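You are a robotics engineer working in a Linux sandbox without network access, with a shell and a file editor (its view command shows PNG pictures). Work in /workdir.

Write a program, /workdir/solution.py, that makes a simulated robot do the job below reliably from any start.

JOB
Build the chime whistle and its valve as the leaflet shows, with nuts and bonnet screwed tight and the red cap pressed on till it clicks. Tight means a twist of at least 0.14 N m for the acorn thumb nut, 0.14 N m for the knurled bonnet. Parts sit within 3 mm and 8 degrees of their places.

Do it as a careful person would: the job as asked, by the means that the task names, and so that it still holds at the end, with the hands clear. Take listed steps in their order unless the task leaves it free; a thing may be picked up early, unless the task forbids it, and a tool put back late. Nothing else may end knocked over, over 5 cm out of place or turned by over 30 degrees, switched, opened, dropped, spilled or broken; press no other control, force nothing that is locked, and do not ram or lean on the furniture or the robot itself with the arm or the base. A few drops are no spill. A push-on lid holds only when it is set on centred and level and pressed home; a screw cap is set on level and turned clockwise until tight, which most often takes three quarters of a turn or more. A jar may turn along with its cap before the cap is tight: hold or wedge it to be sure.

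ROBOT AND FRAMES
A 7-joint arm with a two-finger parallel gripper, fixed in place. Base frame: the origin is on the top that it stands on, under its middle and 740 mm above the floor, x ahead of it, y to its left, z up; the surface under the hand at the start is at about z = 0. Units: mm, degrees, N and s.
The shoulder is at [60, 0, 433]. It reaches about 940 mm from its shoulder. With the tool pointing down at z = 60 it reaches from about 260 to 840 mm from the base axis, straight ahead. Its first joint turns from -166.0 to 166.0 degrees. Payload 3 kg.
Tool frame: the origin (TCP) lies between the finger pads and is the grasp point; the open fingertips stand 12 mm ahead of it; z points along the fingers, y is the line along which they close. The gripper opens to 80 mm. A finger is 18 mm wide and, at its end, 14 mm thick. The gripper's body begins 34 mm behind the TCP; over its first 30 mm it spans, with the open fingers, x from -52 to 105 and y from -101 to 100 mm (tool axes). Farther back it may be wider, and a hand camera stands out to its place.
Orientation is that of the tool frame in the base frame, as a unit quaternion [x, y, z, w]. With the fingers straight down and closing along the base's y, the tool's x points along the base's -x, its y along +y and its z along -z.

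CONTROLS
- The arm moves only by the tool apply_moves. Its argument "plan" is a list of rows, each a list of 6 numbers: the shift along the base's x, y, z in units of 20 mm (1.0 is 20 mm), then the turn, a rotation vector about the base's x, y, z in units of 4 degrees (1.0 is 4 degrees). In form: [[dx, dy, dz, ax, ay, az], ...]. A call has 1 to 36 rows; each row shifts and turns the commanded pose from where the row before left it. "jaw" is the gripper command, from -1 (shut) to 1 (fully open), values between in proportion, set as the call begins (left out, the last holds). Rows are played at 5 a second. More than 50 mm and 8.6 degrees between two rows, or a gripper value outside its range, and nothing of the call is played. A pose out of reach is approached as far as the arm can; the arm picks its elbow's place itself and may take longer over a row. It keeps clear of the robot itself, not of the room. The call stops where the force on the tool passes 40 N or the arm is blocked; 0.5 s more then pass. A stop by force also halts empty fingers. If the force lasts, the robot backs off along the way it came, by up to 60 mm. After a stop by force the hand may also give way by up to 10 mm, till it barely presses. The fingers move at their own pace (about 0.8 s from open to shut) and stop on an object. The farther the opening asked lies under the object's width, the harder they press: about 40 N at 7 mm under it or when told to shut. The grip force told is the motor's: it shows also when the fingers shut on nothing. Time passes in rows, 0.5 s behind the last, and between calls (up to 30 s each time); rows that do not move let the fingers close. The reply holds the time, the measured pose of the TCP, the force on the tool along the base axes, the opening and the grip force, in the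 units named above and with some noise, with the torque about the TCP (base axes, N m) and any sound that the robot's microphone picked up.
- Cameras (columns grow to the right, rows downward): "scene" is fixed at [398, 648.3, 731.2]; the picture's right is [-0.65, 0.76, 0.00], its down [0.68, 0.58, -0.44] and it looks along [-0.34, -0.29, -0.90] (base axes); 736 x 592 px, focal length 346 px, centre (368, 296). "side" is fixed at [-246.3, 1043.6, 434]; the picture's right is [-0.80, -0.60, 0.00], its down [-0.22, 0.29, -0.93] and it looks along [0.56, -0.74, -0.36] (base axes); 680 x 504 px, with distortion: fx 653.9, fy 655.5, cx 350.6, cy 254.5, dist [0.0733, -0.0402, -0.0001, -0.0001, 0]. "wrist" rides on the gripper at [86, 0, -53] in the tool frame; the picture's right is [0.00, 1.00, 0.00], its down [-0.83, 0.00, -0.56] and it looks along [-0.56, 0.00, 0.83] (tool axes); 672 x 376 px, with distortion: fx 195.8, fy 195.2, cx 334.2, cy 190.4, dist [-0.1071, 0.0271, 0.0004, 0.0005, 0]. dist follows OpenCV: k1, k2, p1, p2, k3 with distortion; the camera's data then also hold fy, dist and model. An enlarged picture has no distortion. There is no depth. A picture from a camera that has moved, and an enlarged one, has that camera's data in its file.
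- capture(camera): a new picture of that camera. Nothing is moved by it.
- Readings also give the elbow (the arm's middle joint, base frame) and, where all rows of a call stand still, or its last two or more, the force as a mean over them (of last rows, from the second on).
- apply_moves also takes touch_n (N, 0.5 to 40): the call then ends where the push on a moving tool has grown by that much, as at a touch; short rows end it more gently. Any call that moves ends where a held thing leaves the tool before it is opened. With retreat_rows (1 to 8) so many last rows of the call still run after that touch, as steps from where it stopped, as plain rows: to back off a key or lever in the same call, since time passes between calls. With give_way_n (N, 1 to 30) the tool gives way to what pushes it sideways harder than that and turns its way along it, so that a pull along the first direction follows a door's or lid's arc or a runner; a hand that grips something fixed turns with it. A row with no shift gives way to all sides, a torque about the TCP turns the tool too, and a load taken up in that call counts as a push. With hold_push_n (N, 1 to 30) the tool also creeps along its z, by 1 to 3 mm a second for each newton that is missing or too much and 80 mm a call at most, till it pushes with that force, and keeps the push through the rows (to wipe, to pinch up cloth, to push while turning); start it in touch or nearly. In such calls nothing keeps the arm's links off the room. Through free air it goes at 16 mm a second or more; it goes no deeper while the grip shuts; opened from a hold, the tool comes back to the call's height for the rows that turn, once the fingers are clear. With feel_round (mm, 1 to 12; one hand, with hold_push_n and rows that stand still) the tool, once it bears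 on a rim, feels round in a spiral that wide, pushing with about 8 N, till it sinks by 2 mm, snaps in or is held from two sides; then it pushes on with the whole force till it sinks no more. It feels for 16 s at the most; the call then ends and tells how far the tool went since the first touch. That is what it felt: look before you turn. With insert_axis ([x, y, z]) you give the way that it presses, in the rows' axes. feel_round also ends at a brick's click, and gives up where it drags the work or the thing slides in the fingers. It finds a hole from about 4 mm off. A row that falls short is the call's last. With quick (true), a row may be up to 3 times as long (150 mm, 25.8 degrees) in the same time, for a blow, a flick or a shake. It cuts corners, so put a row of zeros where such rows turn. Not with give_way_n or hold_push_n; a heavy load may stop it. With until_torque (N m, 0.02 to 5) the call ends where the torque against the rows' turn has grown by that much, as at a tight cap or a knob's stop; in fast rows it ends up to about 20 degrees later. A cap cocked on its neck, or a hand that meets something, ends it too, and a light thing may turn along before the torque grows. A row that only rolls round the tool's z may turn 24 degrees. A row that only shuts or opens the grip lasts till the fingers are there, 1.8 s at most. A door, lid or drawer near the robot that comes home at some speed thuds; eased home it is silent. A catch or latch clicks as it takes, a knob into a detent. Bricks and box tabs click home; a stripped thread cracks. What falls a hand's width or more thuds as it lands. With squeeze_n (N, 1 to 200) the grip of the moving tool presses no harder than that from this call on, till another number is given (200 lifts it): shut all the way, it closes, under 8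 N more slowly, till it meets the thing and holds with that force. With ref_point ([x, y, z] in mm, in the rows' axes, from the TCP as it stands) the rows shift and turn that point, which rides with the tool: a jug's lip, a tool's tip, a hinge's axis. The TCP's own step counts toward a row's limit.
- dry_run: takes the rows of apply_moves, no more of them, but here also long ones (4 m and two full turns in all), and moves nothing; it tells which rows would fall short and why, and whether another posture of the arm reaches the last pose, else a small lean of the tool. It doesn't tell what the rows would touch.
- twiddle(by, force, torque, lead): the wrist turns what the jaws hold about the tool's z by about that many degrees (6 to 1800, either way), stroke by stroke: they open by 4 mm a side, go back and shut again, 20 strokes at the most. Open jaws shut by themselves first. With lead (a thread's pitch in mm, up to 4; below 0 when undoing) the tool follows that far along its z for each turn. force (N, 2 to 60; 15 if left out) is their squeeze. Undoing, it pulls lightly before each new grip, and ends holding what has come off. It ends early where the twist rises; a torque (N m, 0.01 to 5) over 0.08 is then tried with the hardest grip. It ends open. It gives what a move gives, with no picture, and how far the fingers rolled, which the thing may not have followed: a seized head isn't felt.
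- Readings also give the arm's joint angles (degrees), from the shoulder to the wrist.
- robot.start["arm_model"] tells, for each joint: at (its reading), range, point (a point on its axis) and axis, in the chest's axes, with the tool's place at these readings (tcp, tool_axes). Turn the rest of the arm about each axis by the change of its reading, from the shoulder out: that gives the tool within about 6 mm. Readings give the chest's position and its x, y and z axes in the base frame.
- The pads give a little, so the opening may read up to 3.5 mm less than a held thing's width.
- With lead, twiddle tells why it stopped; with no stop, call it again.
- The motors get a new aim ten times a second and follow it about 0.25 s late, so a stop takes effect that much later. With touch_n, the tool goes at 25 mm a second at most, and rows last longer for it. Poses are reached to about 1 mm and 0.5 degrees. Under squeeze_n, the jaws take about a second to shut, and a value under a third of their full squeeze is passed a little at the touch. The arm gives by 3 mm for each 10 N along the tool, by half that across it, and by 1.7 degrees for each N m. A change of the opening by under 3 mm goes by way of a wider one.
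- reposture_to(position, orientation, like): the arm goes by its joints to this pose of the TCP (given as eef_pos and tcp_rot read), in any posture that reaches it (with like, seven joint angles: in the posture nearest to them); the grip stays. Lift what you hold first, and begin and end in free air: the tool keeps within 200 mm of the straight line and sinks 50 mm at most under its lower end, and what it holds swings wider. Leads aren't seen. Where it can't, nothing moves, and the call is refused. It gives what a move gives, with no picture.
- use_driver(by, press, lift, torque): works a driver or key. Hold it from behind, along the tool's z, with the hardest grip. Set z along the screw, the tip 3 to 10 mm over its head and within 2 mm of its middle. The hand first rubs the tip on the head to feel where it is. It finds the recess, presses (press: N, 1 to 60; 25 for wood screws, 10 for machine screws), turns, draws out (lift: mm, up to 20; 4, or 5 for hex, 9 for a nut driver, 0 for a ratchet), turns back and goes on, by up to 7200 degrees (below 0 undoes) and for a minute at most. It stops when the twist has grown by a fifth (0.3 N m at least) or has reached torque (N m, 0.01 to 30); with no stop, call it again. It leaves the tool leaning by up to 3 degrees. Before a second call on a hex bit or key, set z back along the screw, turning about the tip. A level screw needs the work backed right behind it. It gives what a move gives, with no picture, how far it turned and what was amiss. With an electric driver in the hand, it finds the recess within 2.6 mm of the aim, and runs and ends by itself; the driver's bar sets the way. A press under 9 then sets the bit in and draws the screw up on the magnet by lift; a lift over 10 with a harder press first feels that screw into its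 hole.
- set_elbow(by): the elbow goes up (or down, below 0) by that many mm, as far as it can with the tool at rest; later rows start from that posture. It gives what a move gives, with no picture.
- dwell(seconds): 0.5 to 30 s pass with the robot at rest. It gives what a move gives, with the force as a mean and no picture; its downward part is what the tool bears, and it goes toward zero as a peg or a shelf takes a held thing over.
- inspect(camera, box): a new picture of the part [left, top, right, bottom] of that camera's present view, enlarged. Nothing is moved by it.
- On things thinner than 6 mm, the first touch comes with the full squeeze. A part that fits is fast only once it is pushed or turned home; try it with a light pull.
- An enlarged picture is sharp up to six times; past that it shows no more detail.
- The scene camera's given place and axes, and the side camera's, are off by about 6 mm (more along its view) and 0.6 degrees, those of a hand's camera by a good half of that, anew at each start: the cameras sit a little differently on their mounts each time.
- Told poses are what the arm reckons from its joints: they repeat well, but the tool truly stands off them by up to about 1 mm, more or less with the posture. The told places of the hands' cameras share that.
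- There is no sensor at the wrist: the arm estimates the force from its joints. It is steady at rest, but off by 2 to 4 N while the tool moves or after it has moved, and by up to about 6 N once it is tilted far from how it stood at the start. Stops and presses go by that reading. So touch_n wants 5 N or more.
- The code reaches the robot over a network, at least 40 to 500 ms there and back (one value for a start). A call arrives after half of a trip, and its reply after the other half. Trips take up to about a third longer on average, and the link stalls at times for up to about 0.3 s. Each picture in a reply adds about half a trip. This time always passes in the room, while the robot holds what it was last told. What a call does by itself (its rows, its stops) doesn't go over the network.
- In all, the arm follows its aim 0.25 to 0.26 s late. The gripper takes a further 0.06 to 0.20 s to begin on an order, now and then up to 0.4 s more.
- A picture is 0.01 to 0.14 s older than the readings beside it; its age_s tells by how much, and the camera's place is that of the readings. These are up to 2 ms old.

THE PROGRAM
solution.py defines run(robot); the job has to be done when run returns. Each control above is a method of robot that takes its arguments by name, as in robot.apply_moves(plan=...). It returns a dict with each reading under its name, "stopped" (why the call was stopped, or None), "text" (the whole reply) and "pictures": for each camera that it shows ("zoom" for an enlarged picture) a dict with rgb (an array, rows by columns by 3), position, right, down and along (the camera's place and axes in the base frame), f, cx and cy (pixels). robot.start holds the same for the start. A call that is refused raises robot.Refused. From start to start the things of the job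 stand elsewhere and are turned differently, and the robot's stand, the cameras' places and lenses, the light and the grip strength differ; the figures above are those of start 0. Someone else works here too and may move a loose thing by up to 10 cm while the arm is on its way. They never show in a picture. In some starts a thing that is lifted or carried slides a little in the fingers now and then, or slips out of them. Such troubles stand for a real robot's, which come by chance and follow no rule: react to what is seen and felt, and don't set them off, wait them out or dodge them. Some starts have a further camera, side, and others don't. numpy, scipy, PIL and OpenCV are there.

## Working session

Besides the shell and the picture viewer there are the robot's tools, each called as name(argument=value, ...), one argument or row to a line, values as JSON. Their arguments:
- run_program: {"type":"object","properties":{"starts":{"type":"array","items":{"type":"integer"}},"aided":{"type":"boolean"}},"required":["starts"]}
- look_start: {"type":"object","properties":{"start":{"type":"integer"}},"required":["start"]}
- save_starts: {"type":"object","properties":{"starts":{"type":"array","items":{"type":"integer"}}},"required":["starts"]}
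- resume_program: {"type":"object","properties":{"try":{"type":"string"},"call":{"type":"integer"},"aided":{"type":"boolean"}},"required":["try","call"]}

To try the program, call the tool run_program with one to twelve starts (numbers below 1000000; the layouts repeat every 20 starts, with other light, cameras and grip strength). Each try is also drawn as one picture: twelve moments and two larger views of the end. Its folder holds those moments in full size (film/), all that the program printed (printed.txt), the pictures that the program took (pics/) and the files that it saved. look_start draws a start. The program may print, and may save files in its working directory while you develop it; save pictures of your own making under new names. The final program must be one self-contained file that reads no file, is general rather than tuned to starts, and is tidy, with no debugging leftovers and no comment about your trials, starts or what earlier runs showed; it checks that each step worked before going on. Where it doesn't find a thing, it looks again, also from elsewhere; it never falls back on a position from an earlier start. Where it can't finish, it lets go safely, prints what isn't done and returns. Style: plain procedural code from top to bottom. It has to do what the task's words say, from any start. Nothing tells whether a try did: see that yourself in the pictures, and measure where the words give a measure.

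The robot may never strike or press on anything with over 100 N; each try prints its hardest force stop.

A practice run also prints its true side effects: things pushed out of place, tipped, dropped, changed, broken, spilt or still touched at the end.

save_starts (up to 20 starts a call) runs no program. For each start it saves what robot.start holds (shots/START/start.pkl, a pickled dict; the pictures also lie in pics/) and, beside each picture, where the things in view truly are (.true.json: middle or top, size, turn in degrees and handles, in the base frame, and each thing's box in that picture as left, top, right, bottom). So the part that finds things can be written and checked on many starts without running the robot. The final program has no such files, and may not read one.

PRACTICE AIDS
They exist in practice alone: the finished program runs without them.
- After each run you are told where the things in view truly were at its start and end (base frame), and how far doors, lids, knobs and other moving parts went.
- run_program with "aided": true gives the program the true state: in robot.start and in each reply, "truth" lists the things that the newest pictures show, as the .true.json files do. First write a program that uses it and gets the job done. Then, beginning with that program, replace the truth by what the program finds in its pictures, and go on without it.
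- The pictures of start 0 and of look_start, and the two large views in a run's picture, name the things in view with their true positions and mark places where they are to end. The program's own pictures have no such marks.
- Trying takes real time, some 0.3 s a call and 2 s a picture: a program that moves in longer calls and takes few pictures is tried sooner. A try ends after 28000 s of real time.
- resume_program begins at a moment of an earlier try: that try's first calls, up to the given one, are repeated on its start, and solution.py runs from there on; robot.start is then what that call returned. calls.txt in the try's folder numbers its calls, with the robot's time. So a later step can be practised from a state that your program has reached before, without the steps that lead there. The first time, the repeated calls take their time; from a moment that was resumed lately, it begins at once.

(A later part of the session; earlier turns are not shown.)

run_program(
  starts=[336,337,338,339,340,341,342,343,344,352,353,355],
)

```text
start 336: the program ran to its end; ended at 1317 s after 645 calls; force stops 0; side effects: none; picture: runs/038_start336/film.png
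truly, at the start (base frame, mm): whistle manifold middle [423.0, 34.0, 70.0], turned -59.0 degrees; small steam chamber middle [840.0, 131.0, 11.0], turned 137.0 degrees; small whistle spindle middle [716.0, 279.0, 39.0], turned 78.0 degrees; small whistle bell middle [586.0, 393.0, 23.0], turned 133.0 degrees; middle steam chamber middle [600.0, 36.0, 13.0], turned -52.0 degrees; middle whistle spindle middle [646.0, 360.0, 45.0], turned -153.0 degrees; middle whistle bell middle [435.0, 225.0, 29.0], turned -15.0 degrees; large steam chamber middle [722.0, 106.0, 21.0], turned 130.0 degrees; large whistle spindle middle [478.0, 340.0, 12.0], turned -123.0 degrees; large whistle bell middle [689.0, 212.0, 46.0], turned -175.0 degrees; valve spring middle [322.0, -151.0, 25.0], turned -81.0 degrees; valve plunger middle [251.0, -230.0, 32.0], turned -13.0 degrees; acorn thumb nut middle [171.0, -342.0, 8.0], turned 95.0 degrees; acorn thumb nut middle [240.0, 18.0, 13.0], turned -137.0 degrees; acorn thumb nut middle [386.0, -203.0, 23.0], turned -144.0 degrees; knurled bonnet middle [168.0, -185.0, 27.0], turned 130.0 degrees
truly, at the end (base frame, mm): whistle manifold middle [422.0, 34.0, 70.0], turned -59.0 degrees; small steam chamber middle [375.0, 113.0, 42.0], turned 3.0 degrees; small whistle spindle middle [376.0, 113.0, 72.0], turned 82.0 degrees; small whistle bell middle [376.0, 113.0, 83.0], turned 75.0 degrees; middle steam chamber middle [404.0, 65.0, 42.0], turned -65.0 degrees; middle whistle spindle middle [404.0, 65.0, 79.0], turned -160.0 degrees; middle whistle bell middle [404.0, 65.0, 90.0], turned -36.0 degrees; large steam chamber middle [436.0, 12.0, 42.0], turned 116.0 degrees; large whistle spindle middle [436.0, 12.0, 86.0], turned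 -148.0 degrees; large whistle bell middle [435.0, 12.0, 97.0], turned 162.0 degrees; valve spring middle [469.0, -45.0, 59.0], turned -86.0 degrees; valve plunger middle [469.0, -45.0, 88.0], turned 42.0 degrees; acorn thumb nut middle [435.0, 11.0, 145.0], turned -172.0 degrees; acorn thumb nut middle [375.0, 113.0, 118.0], turned 91.0 degrees; acorn thumb nut middle [404.0, 65.0, 131.0], turned -103.0 degrees; knurled bonnet middle [469.0, -45.0, 73.0], turned -148.0 degrees
small chamber: done
middle chamber: done
large chamber: done
small spindle: done
middle spindle: done
large spindle: done
small bell: done
middle bell: done
large bell: done
nut on the small bell: done
nut on the middle bell: done
nut on the large bell: done
spring: done
plunger: done
bonnet: the bonnet is not where it was
bonnet: done
red cap: done

start 337: the program ran to its end; ended at 1239 s after 651 calls; force stops 0; side effects: none; picture: runs/038_start337/film.png
truly, at the start (base frame, mm): whistle manifold middle [190.0, 379.0, 70.0], turned 5.0 degrees; small steam chamber middle [376.0, 538.0, 11.0], turned -63.0 degrees; small whistle spindle middle [147.0, 724.0, 29.0], turned -112.0 degrees; small whistle bell middle [253.0, 502.0, 23.0], turned 4.0 degrees; middle steam chamber middle [280.0, 688.0, 21.0], turned -139.0 degrees; middle whistle spindle middle [493.0, 692.0, 35.0], turned -152.0 degrees; middle whistle bell middle [397.0, 719.0, 39.0], turned 75.0 degrees; large steam chamber middle [195.0, 497.0, 11.0], turned -105.0 degrees; large whistle spindle middle [344.0, 607.0, 52.0], turned -102.0 degrees; large whistle bell middle [394.0, 399.0, 36.0], turned 53.0 degrees; valve spring middle [405.0, 456.0, 15.0], turned -121.0 degrees; valve plunger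 middle [237.0, 58.0, 32.0], turned -104.0 degrees; acorn thumb nut middle [499.0, 124.0, 8.0], turned -64.0 degrees; acorn thumb nut middle [524.0, 98.0, 13.0], turned 61.0 degrees; acorn thumb nut middle [334.0, -26.0, 13.0], turned -178.0 degrees; knurled bonnet middle [411.0, 182.0, 27.0], turned -170.0 degrees
truly, at the end (base frame, mm): whistle manifold middle [190.0, 378.0, 70.0], turned 4.0 degrees; small steam chamber middle [98.0, 371.0, 42.0], turned -64.0 degrees; small whistle spindle middle [98.0, 371.0, 72.0], turned -122.0 degrees; small whistle bell middle [98.0, 371.0, 83.0], turned -6.0 degrees; middle steam chamber middle [154.0, 375.0, 42.0], turned -153.0 degrees; middle whistle spindle middle [154.0, 375.0, 79.0], turned 133.0 degrees; middle whistle bell middle [154.0, 375.0, 90.0], turned 69.0 degrees; large steam chamber middle [216.0, 380.0, 42.0], turned -106.0 degrees; large whistle spindle middle [216.0, 380.0, 86.0], turned -107.0 degrees; large whistle bell middle [216.0, 380.0, 97.0], turned 61.0 degrees; valve spring middle [282.0, 385.0, 59.0], turned -100.0 degrees; valve plunger middle [282.0, 385.0, 88.0], turned 58.0 degrees; acorn thumb nut middle [216.0, 380.0, 145.0], turned 175.0 degrees; acorn thumb nut middle [98.0, 371.0, 118.0], turned 97.0 degrees; acorn thumb nut middle [154.0, 375.0, 131.0], turned -122.0 degrees; knurled bonnet middle [282.0, 385.0, 73.0], turned 179.0 degrees
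small chamber: done
middle chamber: done
large chamber: done
small spindle: done
middle spindle: done
large spindle: done
small bell: done
middle bell: done
large bell: done
nut on the small bell: done
nut on the middle bell: done
nut on the large bell: done
spring: done
plunger: done
bonnet: done
red cap: done

start 338: the program ran to its end; ended at 1274 s after 731 calls; force stops 1, the hardest at 40 N; side effects: none; picture: runs/038_start338/film.png
truly, at the start (base frame, mm): whistle manifold middle [516.0, 49.0, 70.0], turned -135.0 degrees; small steam chamber middle [848.0, 202.0, 21.0], turned 67.0 degrees; small whistle spindle middle [789.0, 332.0, 39.0], turned 2.0 degrees; small whistle bell middle [861.0, 162.0, 23.0], turned -101.0 degrees; middle steam chamber middle [401.0, 180.0, 11.0], turned -137.0 degrees; middle whistle spindle middle [587.0, 415.0, 10.0], turned -149.0 degrees; middle whistle bell middle [492.0, 321.0, 29.0], turned 87.0 degrees; large steam chamber middle [623.0, 177.0, 13.0], turned -65.0 degrees; large whistle spindle middle [483.0, 131.0, 42.0], turned -15.0 degrees; large whistle bell middle [658.0, 281.0, 46.0], turned -118.0 degrees; valve spring middle [616.0, 29.0, 15.0], turned 132.0 degrees; valve plunger middle [266.0, -159.0, 32.0], turned -138.0 degrees; acorn thumb nut middle [254.0, -220.0, 23.0], turned -4.0 degrees; acorn thumb nut middle [324.0, -152.0, 23.0], turned -19.0 degrees; acorn thumb nut middle [440.0, -260.0, 8.0], turned -130.0 degrees; knurled bonnet middle [332.0, 132.0, 17.0], turned 5.0 degrees
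truly, at the end (base frame, mm): whistle manifold middle [516.0, 49.0, 70.0], turned -135.0 degrees; small steam chamber middle [581.0, 114.0, 42.0], turned -73.0 degrees; small whistle spindle middle [582.0, 114.0, 72.0], turned 53.0 degrees; small whistle bell middle [581.0, 114.0, 83.0], turned -79.0 degrees; middle steam chamber middle [542.0, 74.0, 42.0], turned -156.0 degrees; middle whistle spindle middle [541.0, 74.0, 79.0], turned 33.0 degrees; middle whistle bell middle [542.0, 74.0, 90.0], turned 58.0 degrees; large steam chamber middle [498.0, 31.0, 42.0], turned -162.0 degrees; large whistle spindle middle [498.0, 31.0, 86.0], turned -22.0 degrees; large whistle bell middle [498.0, 31.0, 97.0], turned -134.0 degrees; valve spring middle [451.0, -15.0, 59.0], turned 48.0 degrees; valve plunger middle [450.0, -16.0, 88.0], turned 74.0 degrees; acorn thumb nut middle [542.0, 75.0, 131.0], turned 35.0 degrees; acorn thumb nut middle [581.0, 114.0, 118.0], turned 32.0 degrees; acorn thumb nut middle [498.0, 31.0, 145.0], turned -14.0 degrees; knurled bonnet middle [451.0, -15.0, 73.0], turned -8.0 degrees
small chamber: the spring slipped out of the fingers
small chamber: done
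middle chamber: done
large chamber: done
small spindle: the small spindle slipped out of the fingers
small spindle: the small spindle slipped out of the fingers
small spindle: done
middle spindle: done
large spindle: done
small bell: the small bell slipped out of the fingers
small bell: done
middle bell: done
large bell: done
nut on the small bell: done
nut on the middle bell: done
nut on the large bell: done
spring: done
plunger: done
bonnet: done
red cap: done

start 339: the program ran to its end; ended at 1194 s after 686 calls; force stops 1, the hardest at 40 N; side effects: none; picture: runs/038_start339/film.png
truly, at the start (base frame, mm): whistle manifold middle [237.0, 364.0, 70.0], turned -180.0 degrees; small steam chamber middle [107.0, 500.0, 11.0], turned 40.0 degrees; small whistle spindle middle [396.0, 671.0, 39.0], turned -90.0 degrees; small whistle bell middle [242.0, 642.0, 33.0], turned 99.0 degrees; middle steam chamber middle [123.0, 642.0, 11.0], turned -66.0 degrees; middle whistle spindle middle [474.0, 655.0, 45.0], turned 130.0 degrees; middle whistle bell middle [314.0, 788.0, 29.0], turned -19.0 degrees; large steam chamber middle [191.0, 503.0, 11.0], turned 113.0 degrees; large whistle spindle middle [214.0, 823.0, 42.0], turned 110.0 degrees; large whistle bell middle [182.0, 277.0, 36.0], turned 142.0 degrees; valve spring middle [387.0, -13.0, 25.0], turned 102.0 degrees; valve plunger middle [310.0, -2.0, 32.0], turned 82.0 degrees; acorn thumb nut middle [344.0, -107.0, 13.0], turned 155.0 degrees; acorn thumb nut middle [258.0, -52.0, 23.0], turned -109.0 degrees; acorn thumb nut middle [369.0, 178.0, 23.0], turned -104.0 degrees; knurled bonnet middle [253.0, 49.0, 27.0], turned -63.0 degrees
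truly, at the end (base frame, mm): whistle manifold middle [235.0, 364.0, 70.0], turned 179.0 degrees; small steam chamber middle [327.0, 363.0, 42.0], turned -6.0 degrees; small whistle spindle middle [327.0, 363.0, 72.0], turned -100.0 degrees; small whistle bell middle [327.0, 363.0, 83.0], turned 108.0 degrees; middle steam chamber middle [271.0, 363.0, 42.0], turned -103.0 degrees; middle whistle spindle middle [271.0, 364.0, 79.0], turned 111.0 degrees; middle whistle bell middle [271.0, 364.0, 90.0], turned 141.0 degrees; large steam chamber middle [209.0, 365.0, 42.0], turned 106.0 degrees; large whistle spindle middle [209.0, 365.0, 86.0], turned -82.0 degrees; large whistle bell middle [210.0, 364.0, 97.0], turned 174.0 degrees; valve spring middle [143.0, 365.0, 59.0], turned 94.0 degrees; valve plunger middle [143.0, 365.0, 88.0], turned -148.0 degrees; acorn thumb nut middle [209.0, 364.0, 145.0], turned -137.0 degrees; acorn thumb nut middle [271.0, 364.0, 131.0], turned 158.0 degrees; acorn thumb nut middle [327.0, 363.0, 118.0], turned -119.0 degrees; knurled bonnet middle [143.0, 365.0, 73.0], turned 143.0 degrees
small chamber: done
middle chamber: done
large chamber: done
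small spindle: done
middle spindle: done
large spindle: done
small bell: done
middle bell: done
large bell: done
nut on the small bell: done
nut on the middle bell: done
nut on the large bell: done
spring: done
plunger: done
bonnet: done
red cap: done

start 340: the program ran to its end; ended at 1427 s after 631 calls; force stops 0; side effects: none; picture: runs/038_start340/film.png
truly, at the start (base frame, mm): whistle manifold middle [354.0, 302.0, 70.0], turned -83.0 degrees; small steam chamber middle [125.0, 365.0, 11.0], turned 69.0 degrees; small whistle spindle middle [127.0, 622.0, 9.0], turned 82.0 degrees; small whistle bell middle [529.0, 566.0, 23.0], turned 33.0 degrees; middle steam chamber middle [265.0, 470.0, 11.0], turned 145.0 degrees; middle whistle spindle middle [269.0, 742.0, 35.0], turned 119.0 degrees; middle whistle bell middle [249.0, 362.0, 29.0], turned -115.0 degrees; large steam chamber middle [184.0, 554.0, 21.0], turned 106.0 degrees; large whistle spindle middle [467.0, 592.0, 52.0], turned 167.0 degrees; large whistle bell middle [215.0, 278.0, 36.0], turned -34.0 degrees; valve spring middle [238.0, 175.0, 15.0], turned 52.0 degrees; valve plunger middle [304.0, 153.0, 6.0], turned -159.0 degrees; acorn thumb nut middle [295.0, -64.0, 23.0], turned -150.0 degrees; acorn thumb nut middle [231.0, -138.0, 13.0], turned -129.0 degrees; acorn thumb nut middle [209.0, 36.0, 23.0], turned 102.0 degrees; knurled bonnet middle [377.0, -113.0, 17.0], turned -97.0 degrees
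truly, at the end (base frame, mm): whistle manifold middle [354.0, 301.0, 70.0], turned -84.0 degrees; small steam chamber middle [344.0, 393.0, 42.0], turned 20.0 degrees; small whistle spindle middle [343.0, 393.0, 72.0], turned -177.0 degrees; small whistle bell middle [343.0, 392.0, 83.0], turned 147.0 degrees; middle steam chamber middle [350.0, 337.0, 42.0], turned 125.0 degrees; middle whistle spindle middle [350.0, 337.0, 79.0], turned 84.0 degrees; middle whistle bell middle [350.0, 337.0, 90.0], turned -120.0 degrees; large steam chamber middle [357.0, 276.0, 42.0], turned 74.0 degrees; large whistle spindle middle [357.0, 276.0, 86.0], turned 142.0 degrees; large whistle bell middle [357.0, 276.0, 97.0], turned -50.0 degrees; valve plunger middle [364.0, 210.0, 88.0], turned 126.0 degrees; acorn thumb nut middle [350.0, 337.0, 131.0], turned -10.0 degrees; acorn thumb nut middle [357.0, 275.0, 145.0], turned -7.0 degrees; acorn thumb nut middle [344.0, 393.0, 118.0], turned -177.0 degrees; knurled bonnet middle [364.0, 210.0, 73.0], turned -60.0 degrees; red valve cap middle [364.0, 210.0, 109.0], turned 158.0 degrees
small chamber: done
middle chamber: done
large chamber: done
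small spindle: done
middle spindle: done
large spindle: done
small bell: done
middle bell: done
large bell: done
nut on the small bell: done
nut on the middle bell: done
nut on the large bell: done
spring: done
plunger: done
bonnet: done
red cap: done

start 341: the program ran to its end; ended at 1172 s after 649 calls; force stops 1, the hardest at 40 N; side effects: none; picture: runs/038_start341/film.png
truly, at the start (base frame, mm): whistle manifold middle [384.0, -93.0, 70.0], turned -134.0 degrees; small steam chamber middle [366.0, 6.0, 11.0], turned -121.0 degrees; small whistle spindle middle [390.0, -218.0, 29.0], turned 51.0 degrees; small whistle bell middle [665.0, 223.0, 23.0], turned 111.0 degrees; middle steam chamber middle [648.0, 280.0, 11.0], turned -55.0 degrees; middle whistle spindle middle [569.0, 282.0, 45.0], turned 75.0 degrees; middle whistle bell middle [500.0, 224.0, 39.0], turned 76.0 degrees; large steam chamber middle [572.0, 109.0, 21.0], turned -42.0 degrees; large whistle spindle middle [430.0, 202.0, 52.0], turned -8.0 degrees; large whistle bell middle [308.0, 55.0, 36.0], turned -158.0 degrees; valve spring middle [182.0, -13.0, 15.0], turned -84.0 degrees; valve plunger middle [204.0, -203.0, 32.0], turned -124.0 degrees; acorn thumb nut middle [152.0, -196.0, 23.0], turned 134.0 degrees; acorn thumb nut middle [451.0, -134.0, 13.0], turned -63.0 degrees; acorn thumb nut middle [263.0, -338.0, 23.0], turned -147.0 degrees; knurled bonnet middle [92.0, -455.0, 17.0], turned 42.0 degrees
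truly, at the end (base frame, mm): whistle manifold middle [384.0, -93.0, 70.0], turned -135.0 degrees; small steam chamber middle [448.0, -28.0, 42.0], turned -131.0 degrees; small whistle spindle middle [448.0, -27.0, 72.0], turned 78.0 degrees; small whistle bell middle [449.0, -27.0, 83.0], turned 84.0 degrees; middle steam chamber middle [409.0, -68.0, 42.0], turned -118.0 degrees; middle whistle spindle middle [409.0, -68.0, 79.0], turned 62.0 degrees; middle whistle bell middle [409.0, -67.0, 90.0], turned 42.0 degrees; large steam chamber middle [366.0, -112.0, 42.0], turned -123.0 degrees; large whistle spindle middle [366.0, -112.0, 86.0], turned -58.0 degrees; large whistle bell middle [366.0, -112.0, 97.0], turned 169.0 degrees; valve spring middle [319.0, -159.0, 59.0], turned -117.0 degrees; valve plunger middle [319.0, -159.0, 88.0], turned -150.0 degrees; acorn thumb nut middle [448.0, -28.0, 118.0], turned 5.0 degrees; acorn thumb nut middle [409.0, -67.0, 131.0], turned -84.0 degrees; acorn thumb nut middle [365.0, -112.0, 145.0], turned -130.0 degrees; knurled bonnet middle [319.0, -159.0, 73.0], turned 51.0 degrees
small chamber: done
middle chamber: done
large chamber: done
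small spindle: done
middle spindle: done
large spindle: done
small bell: done
middle bell: done
large bell: done
nut on the small bell: done
nut on the middle bell: done
nut on the large bell: done
spring: done
plunger: done
bonnet: done
red cap: done

start 342: the program ran to its end; ended at 3646 s after 2321 calls; force stops 1, the hardest at 40 N; side effects: none; picture: runs/038_start342/film.png
truly, at the start (base frame, mm): whistle manifold middle [411.0, 48.0, 70.0], turned -42.0 degrees; small steam chamber middle [532.0, 351.0, 11.0], turned -114.0 degrees; small whistle spindle middle [626.0, 110.0, 39.0], turned -84.0 degrees; small whistle bell middle [776.0, 41.0, 13.0], turned -145.0 degrees; middle steam chamber middle [564.0, 279.0, 21.0], turned -55.0 degrees; middle whistle spindle middle [766.0, 273.0, 35.0], turned 80.0 degrees; middle whistle bell middle [863.0, 116.0, 15.0], turned 80.0 degrees; large steam chamber middle [536.0, 102.0, 11.0], turned -3.0 degrees; large whistle spindle middle [692.0, 376.0, 42.0], turned 37.0 degrees; large whistle bell middle [440.0, 196.0, 36.0], turned -43.0 degrees; valve spring middle [266.0, -373.0, 25.0], turned -96.0 degrees; valve plunger middle [474.0, -103.0, 22.0], turned 19.0 degrees; acorn thumb nut middle [215.0, -111.0, 23.0], turned -158.0 degrees; acorn thumb nut middle [388.0, -104.0, 13.0], turned -59.0 degrees; acorn thumb nut middle [310.0, -27.0, 13.0], turned 99.0 degrees; knurled bonnet middle [162.0, -229.0, 27.0], turned -59.0 degrees
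truly, at the end (base frame, mm): whistle manifold middle [411.0, 49.0, 70.0], turned -43.0 degrees; small steam chamber middle [343.0, 112.0, 42.0], turned -123.0 degrees; small whistle spindle middle [343.0, 111.0, 72.0], turned 81.0 degrees; small whistle bell middle [343.0, 111.0, 83.0], turned 170.0 degrees; middle steam chamber middle [384.0, 74.0, 42.0], turned -122.0 degrees; middle whistle spindle middle [384.0, 74.0, 79.0], turned 62.0 degrees; middle whistle bell middle [384.0, 74.0, 90.0], turned -127.0 degrees; large steam chamber middle [430.0, 32.0, 42.0], turned -19.0 degrees; large whistle spindle middle [430.0, 32.0, 86.0], turned 18.0 degrees; large whistle bell middle [430.0, 32.0, 97.0], turned -61.0 degrees; valve spring middle [479.0, -13.0, 59.0], turned -52.0 degrees; valve plunger middle [494.0, 54.0, 10.0], turned -3.0 degrees; acorn thumb nut middle [430.0, 32.0, 145.0], turned 112.0 degrees; acorn thumb nut middle [384.0, 74.0, 131.0], turned -69.0 degrees; acorn thumb nut middle [343.0, 112.0, 118.0], turned 100.0 degrees; knurled bonnet middle [478.0, -13.0, 73.0], turned -122.0 degrees
small chamber: done
middle chamber: done
large chamber: done
small spindle: done
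middle spindle: done
large spindle: done
small bell: done
middle bell: done
large bell: done
nut on the small bell: done
nut on the middle bell: done
nut on the large bell: done
spring: done
plunger: done
bonnet: the bonnet is not where it was
bonnet: the bonnet does not go on
bonnet: the bonnet does not go on
bonnet: the bonnet does not go on
bonnet: the bonnet does not go on
bonnet: a move fell short (None)
bonnet: a move fell short (None)
bonnet: the bonnet does not go on
bonnet: the seat of the bonnet could not be reached and measured
bonnet: the seat of the bonnet could not be reached and measured
bonnet: done
red cap: the cap is not on its seat
red cap: the cap is not in sight
red cap: the cap is not in sight
red cap: the cap is not in sight
red cap: the cap is not in sight
red cap: the cap is not in sight
red cap: the cap is not in sight
red cap: the cap is not in sight
red cap: the cap is not in sight
red cap: the cap is not in sight
red cap: the cap is not in sight
red cap: the cap is not in sight
red cap: the cap is not in sight
red cap: the cap is not in sight
red cap: the cap is not in sight
red cap: the cap is not in sight
red cap: the cap is not in sight
red cap: the cap is not in sight
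red cap: the cap is not in sight
red cap: the cap is not in sight
Stopping: the red cap could not be fitted. Not done: red cap.

start 343: the program ran to its end; ended at 1195 s after 701 calls; force stops 0; side effects: none; picture: runs/038_start343/film.png
truly, at the start (base frame, mm): whistle manifold middle [309.0, 364.0, 70.0], turned 1.0 degrees; small steam chamber middle [150.0, 596.0, 11.0], turned 127.0 degrees; small whistle spindle middle [306.0, 731.0, 29.0], turned -68.0 degrees; small whistle bell middle [373.0, 548.0, 33.0], turned -125.0 degrees; middle steam chamber middle [450.0, 558.0, 21.0], turned 105.0 degrees; middle whistle spindle middle [259.0, 748.0, 35.0], turned 62.0 degrees; middle whistle bell middle [513.0, 594.0, 29.0], turned 129.0 degrees; large steam chamber middle [279.0, 576.0, 21.0], turned -103.0 degrees; large whistle spindle middle [173.0, 708.0, 42.0], turned 154.0 degrees; large whistle bell middle [500.0, 710.0, 36.0], turned -167.0 degrees; valve spring middle [275.0, 182.0, 15.0], turned 50.0 degrees; valve plunger middle [425.0, 181.0, 22.0], turned -77.0 degrees; acorn thumb nut middle [294.0, -81.0, 23.0], turned -110.0 degrees; acorn thumb nut middle [439.0, 56.0, 23.0], turned -56.0 degrees; acorn thumb nut middle [384.0, 96.0, 23.0], turned 137.0 degrees; knurled bonnet middle [254.0, 125.0, 17.0], turned 176.0 degrees
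truly, at the end (base frame, mm): whistle manifold middle [308.0, 364.0, 70.0], turned 0.0 degrees; small steam chamber middle [216.0, 363.0, 42.0], turned -40.0 degrees; small whistle spindle middle [216.0, 364.0, 72.0], turned -38.0 degrees; small whistle bell middle [217.0, 363.0, 83.0], turned -117.0 degrees; middle steam chamber middle [272.0, 364.0, 42.0], turned 102.0 degrees; middle whistle spindle middle [272.0, 363.0, 79.0], turned 46.0 degrees; middle whistle bell middle [273.0, 363.0, 90.0], turned 115.0 degrees; large steam chamber middle [334.0, 364.0, 42.0], turned -117.0 degrees; large whistle spindle middle [334.0, 364.0, 86.0], turned 129.0 degrees; large whistle bell middle [334.0, 364.0, 97.0], turned 9.0 degrees; valve spring middle [400.0, 364.0, 59.0], turned 36.0 degrees; valve plunger middle [400.0, 364.0, 88.0], turned -33.0 degrees; acorn thumb nut middle [272.0, 363.0, 131.0], turned 178.0 degrees; acorn thumb nut middle [334.0, 364.0, 145.0], turned -10.0 degrees; acorn thumb nut middle [216.0, 363.0, 118.0], turned 169.0 degrees; knurled bonnet middle [400.0, 364.0, 73.0], turned -162.0 degrees
small chamber: the small chamber slipped out of the fingers
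small chamber: done
middle chamber: done
large chamber: done
small spindle: done
middle spindle: the middle spindle slipped out of the fingers
middle spindle: done
large spindle: done
small bell: done
middle bell: done
large bell: done
nut on the small bell: done
nut on the middle bell: the nut was not gripped
nut on the middle bell: the nut slipped out of the fingers
nut on the middle bell: done
nut on the large bell: done
spring: done
plunger: done
bonnet: done
red cap: done

start 344: the program ran to its end; ended at 1538 s after 674 calls; force stops 0; side effects: none; picture: runs/038_start344/film.png
truly, at the start (base frame, mm): whistle manifold middle [395.0, -38.0, 70.0], turned -28.0 degrees; small steam chamber middle [582.0, 59.0, 11.0], turned -122.0 degrees; small whistle spindle middle [757.0, 327.0, 29.0], turned -8.0 degrees; small whistle bell middle [409.0, 151.0, 23.0], turned -28.0 degrees; middle steam chamber middle [334.0, 142.0, 11.0], turned 157.0 degrees; middle whistle spindle middle [509.0, 242.0, 45.0], turned 116.0 degrees; middle whistle bell middle [823.0, 237.0, 16.0], turned 107.0 degrees; large steam chamber middle [482.0, 49.0, 11.0], turned -28.0 degrees; large whistle spindle middle [438.0, 264.0, 42.0], turned -26.0 degrees; large whistle bell middle [524.0, 349.0, 19.0], turned -145.0 degrees; valve spring middle [569.0, -16.0, 15.0], turned -61.0 degrees; valve plunger middle [267.0, -133.0, 32.0], turned 156.0 degrees; acorn thumb nut middle [175.0, -303.0, 23.0], turned -137.0 degrees; acorn thumb nut middle [208.0, -227.0, 23.0], turned 132.0 degrees; acorn thumb nut middle [189.0, -83.0, 23.0], turned 54.0 degrees; knurled bonnet middle [305.0, -416.0, 17.0], turned -84.0 degrees
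truly, at the end (base frame, mm): whistle manifold middle [395.0, -38.0, 70.0], turned -28.0 degrees; small steam chamber middle [314.0, 6.0, 42.0], turned 17.0 degrees; small whistle spindle middle [314.0, 6.0, 72.0], turned 142.0 degrees; small whistle bell middle [314.0, 6.0, 83.0], turned -180.0 degrees; middle steam chamber middle [363.0, -21.0, 42.0], turned 110.0 degrees; middle whistle spindle middle [363.0, -20.0, 79.0], turned -85.0 degrees; middle whistle bell middle [363.0, -20.0, 90.0], turned -87.0 degrees; large steam chamber middle [418.0, -50.0, 42.0], turned -39.0 degrees; large whistle spindle middle [418.0, -50.0, 86.0], turned -58.0 degrees; large whistle bell middle [417.0, -50.0, 97.0], turned -140.0 degrees; valve spring middle [476.0, -81.0, 59.0], turned -96.0 degrees; valve plunger middle [476.0, -81.0, 88.0], turned -159.0 degrees; acorn thumb nut middle [363.0, -20.0, 131.0], turned -87.0 degrees; acorn thumb nut middle [314.0, 6.0, 118.0], turned 171.0 degrees; acorn thumb nut middle [418.0, -50.0, 145.0], turned 85.0 degrees; knurled bonnet middle [476.0, -81.0, 73.0], turned -102.0 degrees
small chamber: done
middle chamber: done
large chamber: done
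small spindle: done
middle spindle: done
large spindle: done
small bell: done
middle bell: done
large bell: done
nut on the small bell: done
nut on the middle bell: the nut was not gripped
nut on the middle bell: done
nut on the large bell: done
spring: done
plunger: done
bonnet: done
red cap: done

start 352: the program ran to its end; ended at 1084 s after 629 calls; force stops 0; side effects: none; picture: runs/038_start352/film.png
truly, at the start (base frame, mm): whistle manifold middle [424.0, 34.0, 70.0], turned 137.0 degrees; small steam chamber middle [779.0, 256.0, 11.0], turned 126.0 degrees; small whistle spindle middle [615.0, 187.0, 39.0], turned -26.0 degrees; small whistle bell middle [740.0, 341.0, 23.0], turned -130.0 degrees; middle steam chamber middle [617.0, 309.0, 21.0], turned 55.0 degrees; middle whistle spindle middle [653.0, 128.0, 45.0], turned -43.0 degrees; middle whistle bell middle [732.0, 217.0, 39.0], turned 148.0 degrees; large steam chamber middle [846.0, 147.0, 11.0], turned 128.0 degrees; large whistle spindle middle [769.0, 20.0, 42.0], turned 59.0 degrees; large whistle bell middle [431.0, 167.0, 36.0], turned -99.0 degrees; valve spring middle [523.0, -93.0, 15.0], turned 117.0 degrees; valve plunger middle [322.0, -313.0, 32.0], turned -44.0 degrees; acorn thumb nut middle [143.0, -285.0, 23.0], turned -137.0 degrees; acorn thumb nut middle [331.0, -392.0, 13.0], turned -30.0 degrees; acorn thumb nut middle [195.0, -376.0, 13.0], turned 1.0 degrees; knurled bonnet middle [374.0, -184.0, 27.0], turned 13.0 degrees
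truly, at the end (base frame, mm): whistle manifold middle [423.0, 35.0, 70.0], turned 136.0 degrees; small steam chamber middle [490.0, -29.0, 42.0], turned 132.0 degrees; small whistle spindle middle [489.0, -29.0, 72.0], turned -23.0 degrees; small whistle bell middle [489.0, -29.0, 83.0], turned -177.0 degrees; middle steam chamber middle [449.0, 10.0, 42.0], turned -8.0 degrees; middle whistle spindle middle [449.0, 10.0, 79.0], turned -60.0 degrees; middle whistle bell middle [449.0, 10.0, 90.0], turned 124.0 degrees; large steam chamber middle [405.0, 53.0, 42.0], turned -52.0 degrees; large whistle spindle middle [404.0, 53.0, 86.0], turned 68.0 degrees; large whistle bell middle [404.0, 52.0, 97.0], turned -114.0 degrees; valve spring middle [357.0, 98.0, 59.0], turned 139.0 degrees; valve plunger middle [357.0, 98.0, 88.0], turned 3.0 degrees; acorn thumb nut middle [490.0, -29.0, 118.0], turned -92.0 degrees; acorn thumb nut middle [404.0, 53.0, 145.0], turned 178.0 degrees; acorn thumb nut middle [449.0, 10.0, 131.0], turned 43.0 degrees; knurled bonnet middle [356.0, 98.0, 73.0], turned 129.0 degrees
small chamber: done
middle chamber: done
large chamber: done
small spindle: done
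middle spindle: done
large spindle: done
small bell: done
middle bell: done
large bell: done
nut on the small bell: done
nut on the middle bell: done
nut on the large bell: done
spring: done
plunger: done
bonnet: done
red cap: done

start 353: the program ran to its end; ended at 1586 s after 779 calls; force stops 0; side effects: none; picture: runs/038_start353/film.png
truly, at the start (base frame, mm): whistle manifold middle [263.0, -400.0, 70.0], turned -19.0 degrees; small steam chamber middle [158.0, -162.0, 21.0], turned 168.0 degrees; small whistle spindle middle [421.0, -52.0, 39.0], turned 94.0 degrees; small whistle bell middle [125.0, -234.0, 23.0], turned 169.0 degrees; middle steam chamber middle [361.0, -88.0, 21.0], turned 119.0 degrees; middle whistle spindle middle [299.0, 47.0, 35.0], turned -141.0 degrees; middle whistle bell middle [380.0, -254.0, 29.0], turned 177.0 degrees; large steam chamber middle [240.0, 57.0, 11.0], turned -88.0 degrees; large whistle spindle middle [387.0, 28.0, 42.0], turned -6.0 degrees; large whistle bell middle [242.0, -16.0, 46.0], turned -20.0 degrees; valve spring middle [362.0, -601.0, 25.0], turned 25.0 degrees; valve plunger middle [148.0, -530.0, 22.0], turned -20.0 degrees; acorn thumb nut middle [450.0, -755.0, 23.0], turned -144.0 degrees; acorn thumb nut middle [187.0, -715.0, 23.0], turned 87.0 degrees; acorn thumb nut middle [478.0, -667.0, 8.0], turned 82.0 degrees; knurled bonnet middle [483.0, -724.0, 13.0], turned 96.0 degrees
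truly, at the end (base frame, mm): whistle manifold middle [263.0, -399.0, 70.0], turned -20.0 degrees; small steam chamber middle [177.0, -368.0, 42.0], turned 80.0 degrees; small whistle spindle middle [176.0, -367.0, 72.0], turned 33.0 degrees; small whistle bell middle [177.0, -367.0, 83.0], turned -165.0 degrees; middle steam chamber middle [229.0, -387.0, 42.0], turned 65.0 degrees; middle whistle spindle middle [230.0, -387.0, 79.0], turned 32.0 degrees; middle whistle bell middle [230.0, -386.0, 90.0], turned 143.0 degrees; large steam chamber middle [288.0, -407.0, 42.0], turned -11.0 degrees; large whistle spindle middle [288.0, -408.0, 86.0], turned -78.0 degrees; large whistle bell middle [287.0, -408.0, 97.0], turned 64.0 degrees; valve spring middle [350.0, -429.0, 59.0], turned 14.0 degrees; valve plunger middle [350.0, -430.0, 88.0], turned 5.0 degrees; acorn thumb nut middle [229.0, -387.0, 131.0], turned 53.0 degrees; acorn thumb nut middle [177.0, -368.0, 118.0], turned 76.0 degrees; acorn thumb nut middle [288.0, -407.0, 145.0], turned -165.0 degrees; knurled bonnet middle [350.0, -430.0, 73.0], turned 154.0 degrees
small chamber: done
middle chamber: done
large chamber: done
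small spindle: done
middle spindle: done
large spindle: done
small bell: the small bell slipped out of the fingers
small bell: done
middle bell: done
large bell: done
nut on the small bell: done
nut on the middle bell: done
nut on the large bell: done
spring: the spring has shifted in the fingers
spring: the spring slipped out of the fingers
spring: the spring cannot be put on as it is held
spring: done
plunger: done
bonnet: done
red cap: the cap was not gripped
red cap: done

start 355: the program ran to its end; ended at 1477 s after 645 calls; force stops 0; side effects: none; picture: runs/038_start355/film.png
truly, at the start (base frame, mm): whistle manifold middle [419.0, 1.0, 70.0], turned 45.0 degrees; small steam chamber middle [491.0, 236.0, 21.0], turned 140.0 degrees; small whistle spindle middle [633.0, 156.0, 39.0], turned -17.0 degrees; small whistle bell middle [494.0, 266.0, 33.0], turned 73.0 degrees; middle steam chamber middle [383.0, 141.0, 11.0], turned 27.0 degrees; middle whistle spindle middle [437.0, 186.0, 35.0], turned 119.0 degrees; middle whistle bell middle [794.0, 268.0, 29.0], turned 10.0 degrees; large steam chamber middle [592.0, 21.0, 11.0], turned 133.0 degrees; large whistle spindle middle [754.0, 200.0, 52.0], turned 97.0 degrees; large whistle bell middle [262.0, 103.0, 36.0], turned 13.0 degrees; valve spring middle [213.0, -141.0, 25.0], turned 77.0 degrees; valve plunger middle [204.0, -201.0, 32.0], turned 1.0 degrees; acorn thumb nut middle [148.0, -300.0, 23.0], turned -28.0 degrees; acorn thumb nut middle [245.0, -11.0, 13.0], turned 78.0 degrees; acorn thumb nut middle [233.0, -318.0, 23.0], turned -143.0 degrees; knurled bonnet middle [300.0, -264.0, 27.0], turned 46.0 degrees
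truly, at the end (base frame, mm): whistle manifold middle [418.0, 2.0, 70.0], turned 44.0 degrees; small steam chamber middle [352.0, -62.0, 42.0], turned 88.0 degrees; small whistle spindle middle [353.0, -62.0, 72.0], turned -26.0 degrees; small whistle bell middle [352.0, -62.0, 83.0], turned 61.0 degrees; middle steam chamber middle [392.0, -23.0, 42.0], turned -18.0 degrees; middle whistle spindle middle [393.0, -22.0, 79.0], turned 84.0 degrees; middle whistle bell middle [392.0, -23.0, 90.0], turned 177.0 degrees; large steam chamber middle [437.0, 21.0, 42.0], turned 139.0 degrees; large whistle spindle middle [437.0, 21.0, 86.0], turned 76.0 degrees; large whistle bell middle [437.0, 20.0, 97.0], turned -111.0 degrees; valve spring middle [484.0, 67.0, 59.0], turned -4.0 degrees; valve plunger middle [484.0, 67.0, 88.0], turned 66.0 degrees; acorn thumb nut middle [437.0, 21.0, 145.0], turned 41.0 degrees; acorn thumb nut middle [353.0, -62.0, 118.0], turned 26.0 degrees; acorn thumb nut middle [392.0, -23.0, 131.0], turned -107.0 degrees; knurled bonnet middle [484.0, 67.0, 73.0], turned 133.0 degrees
small chamber: done
middle chamber: done
large chamber: done
small spindle: done
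middle spindle: done
large spindle: done
small bell: done
middle bell: done
large bell: done
nut on the small bell: done
nut on the middle bell: done
nut on the large bell: done
spring: done
plunger: done
bonnet: done
red cap: done
```

```bash
cd /workdir; cmp solution.py cores/plain_038.py && echo same; python3 - <<'E'
import glob
from PIL import Image, ImageDraw
ds=sorted(glob.glob('runs/038_*'))
M=Image.new('RGB',(4*400,3*300))
for i,d in enumerate(ds):
    f=sorted(glob.glob(d+'/pics/*zoom*.png'),key=lambda s:int(s.split('/')[-1].split('_')[0]))[-1]
    im=Image.open(f).convert('RGB');im.thumbnail((400,300));ImageDraw.Draw(im).text((4,4),d[-3:],fill=(255,255,0));M.paste(im,(i%4*400,i//4*300))
M.save('/tmp/caps038.png')
E
```

```text
same
```

View /tmp/caps038.png

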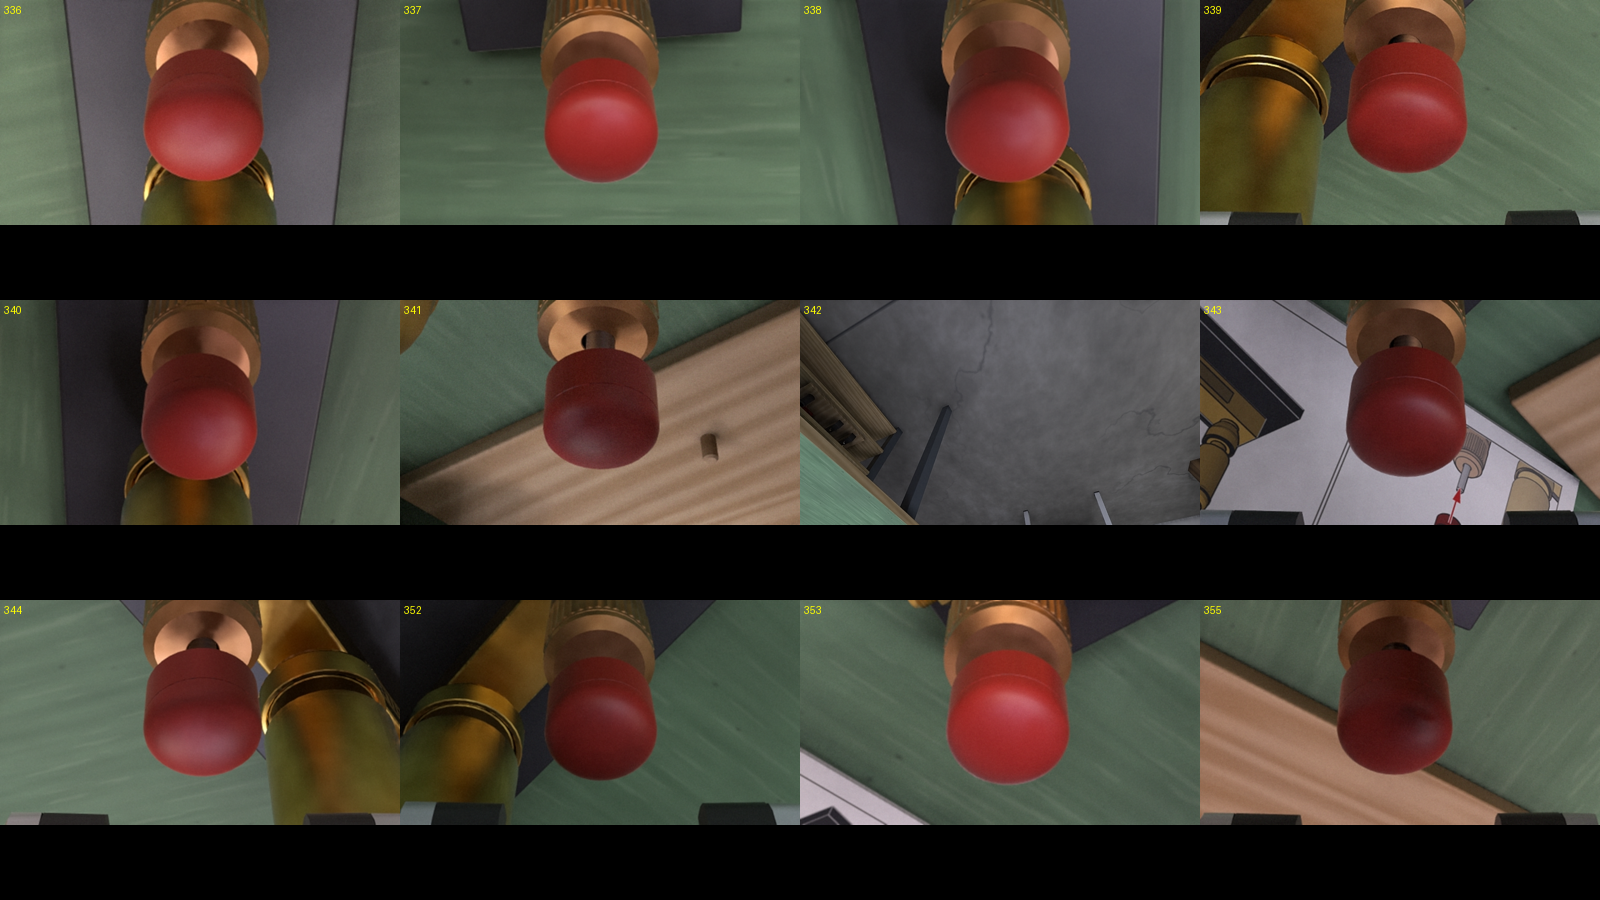

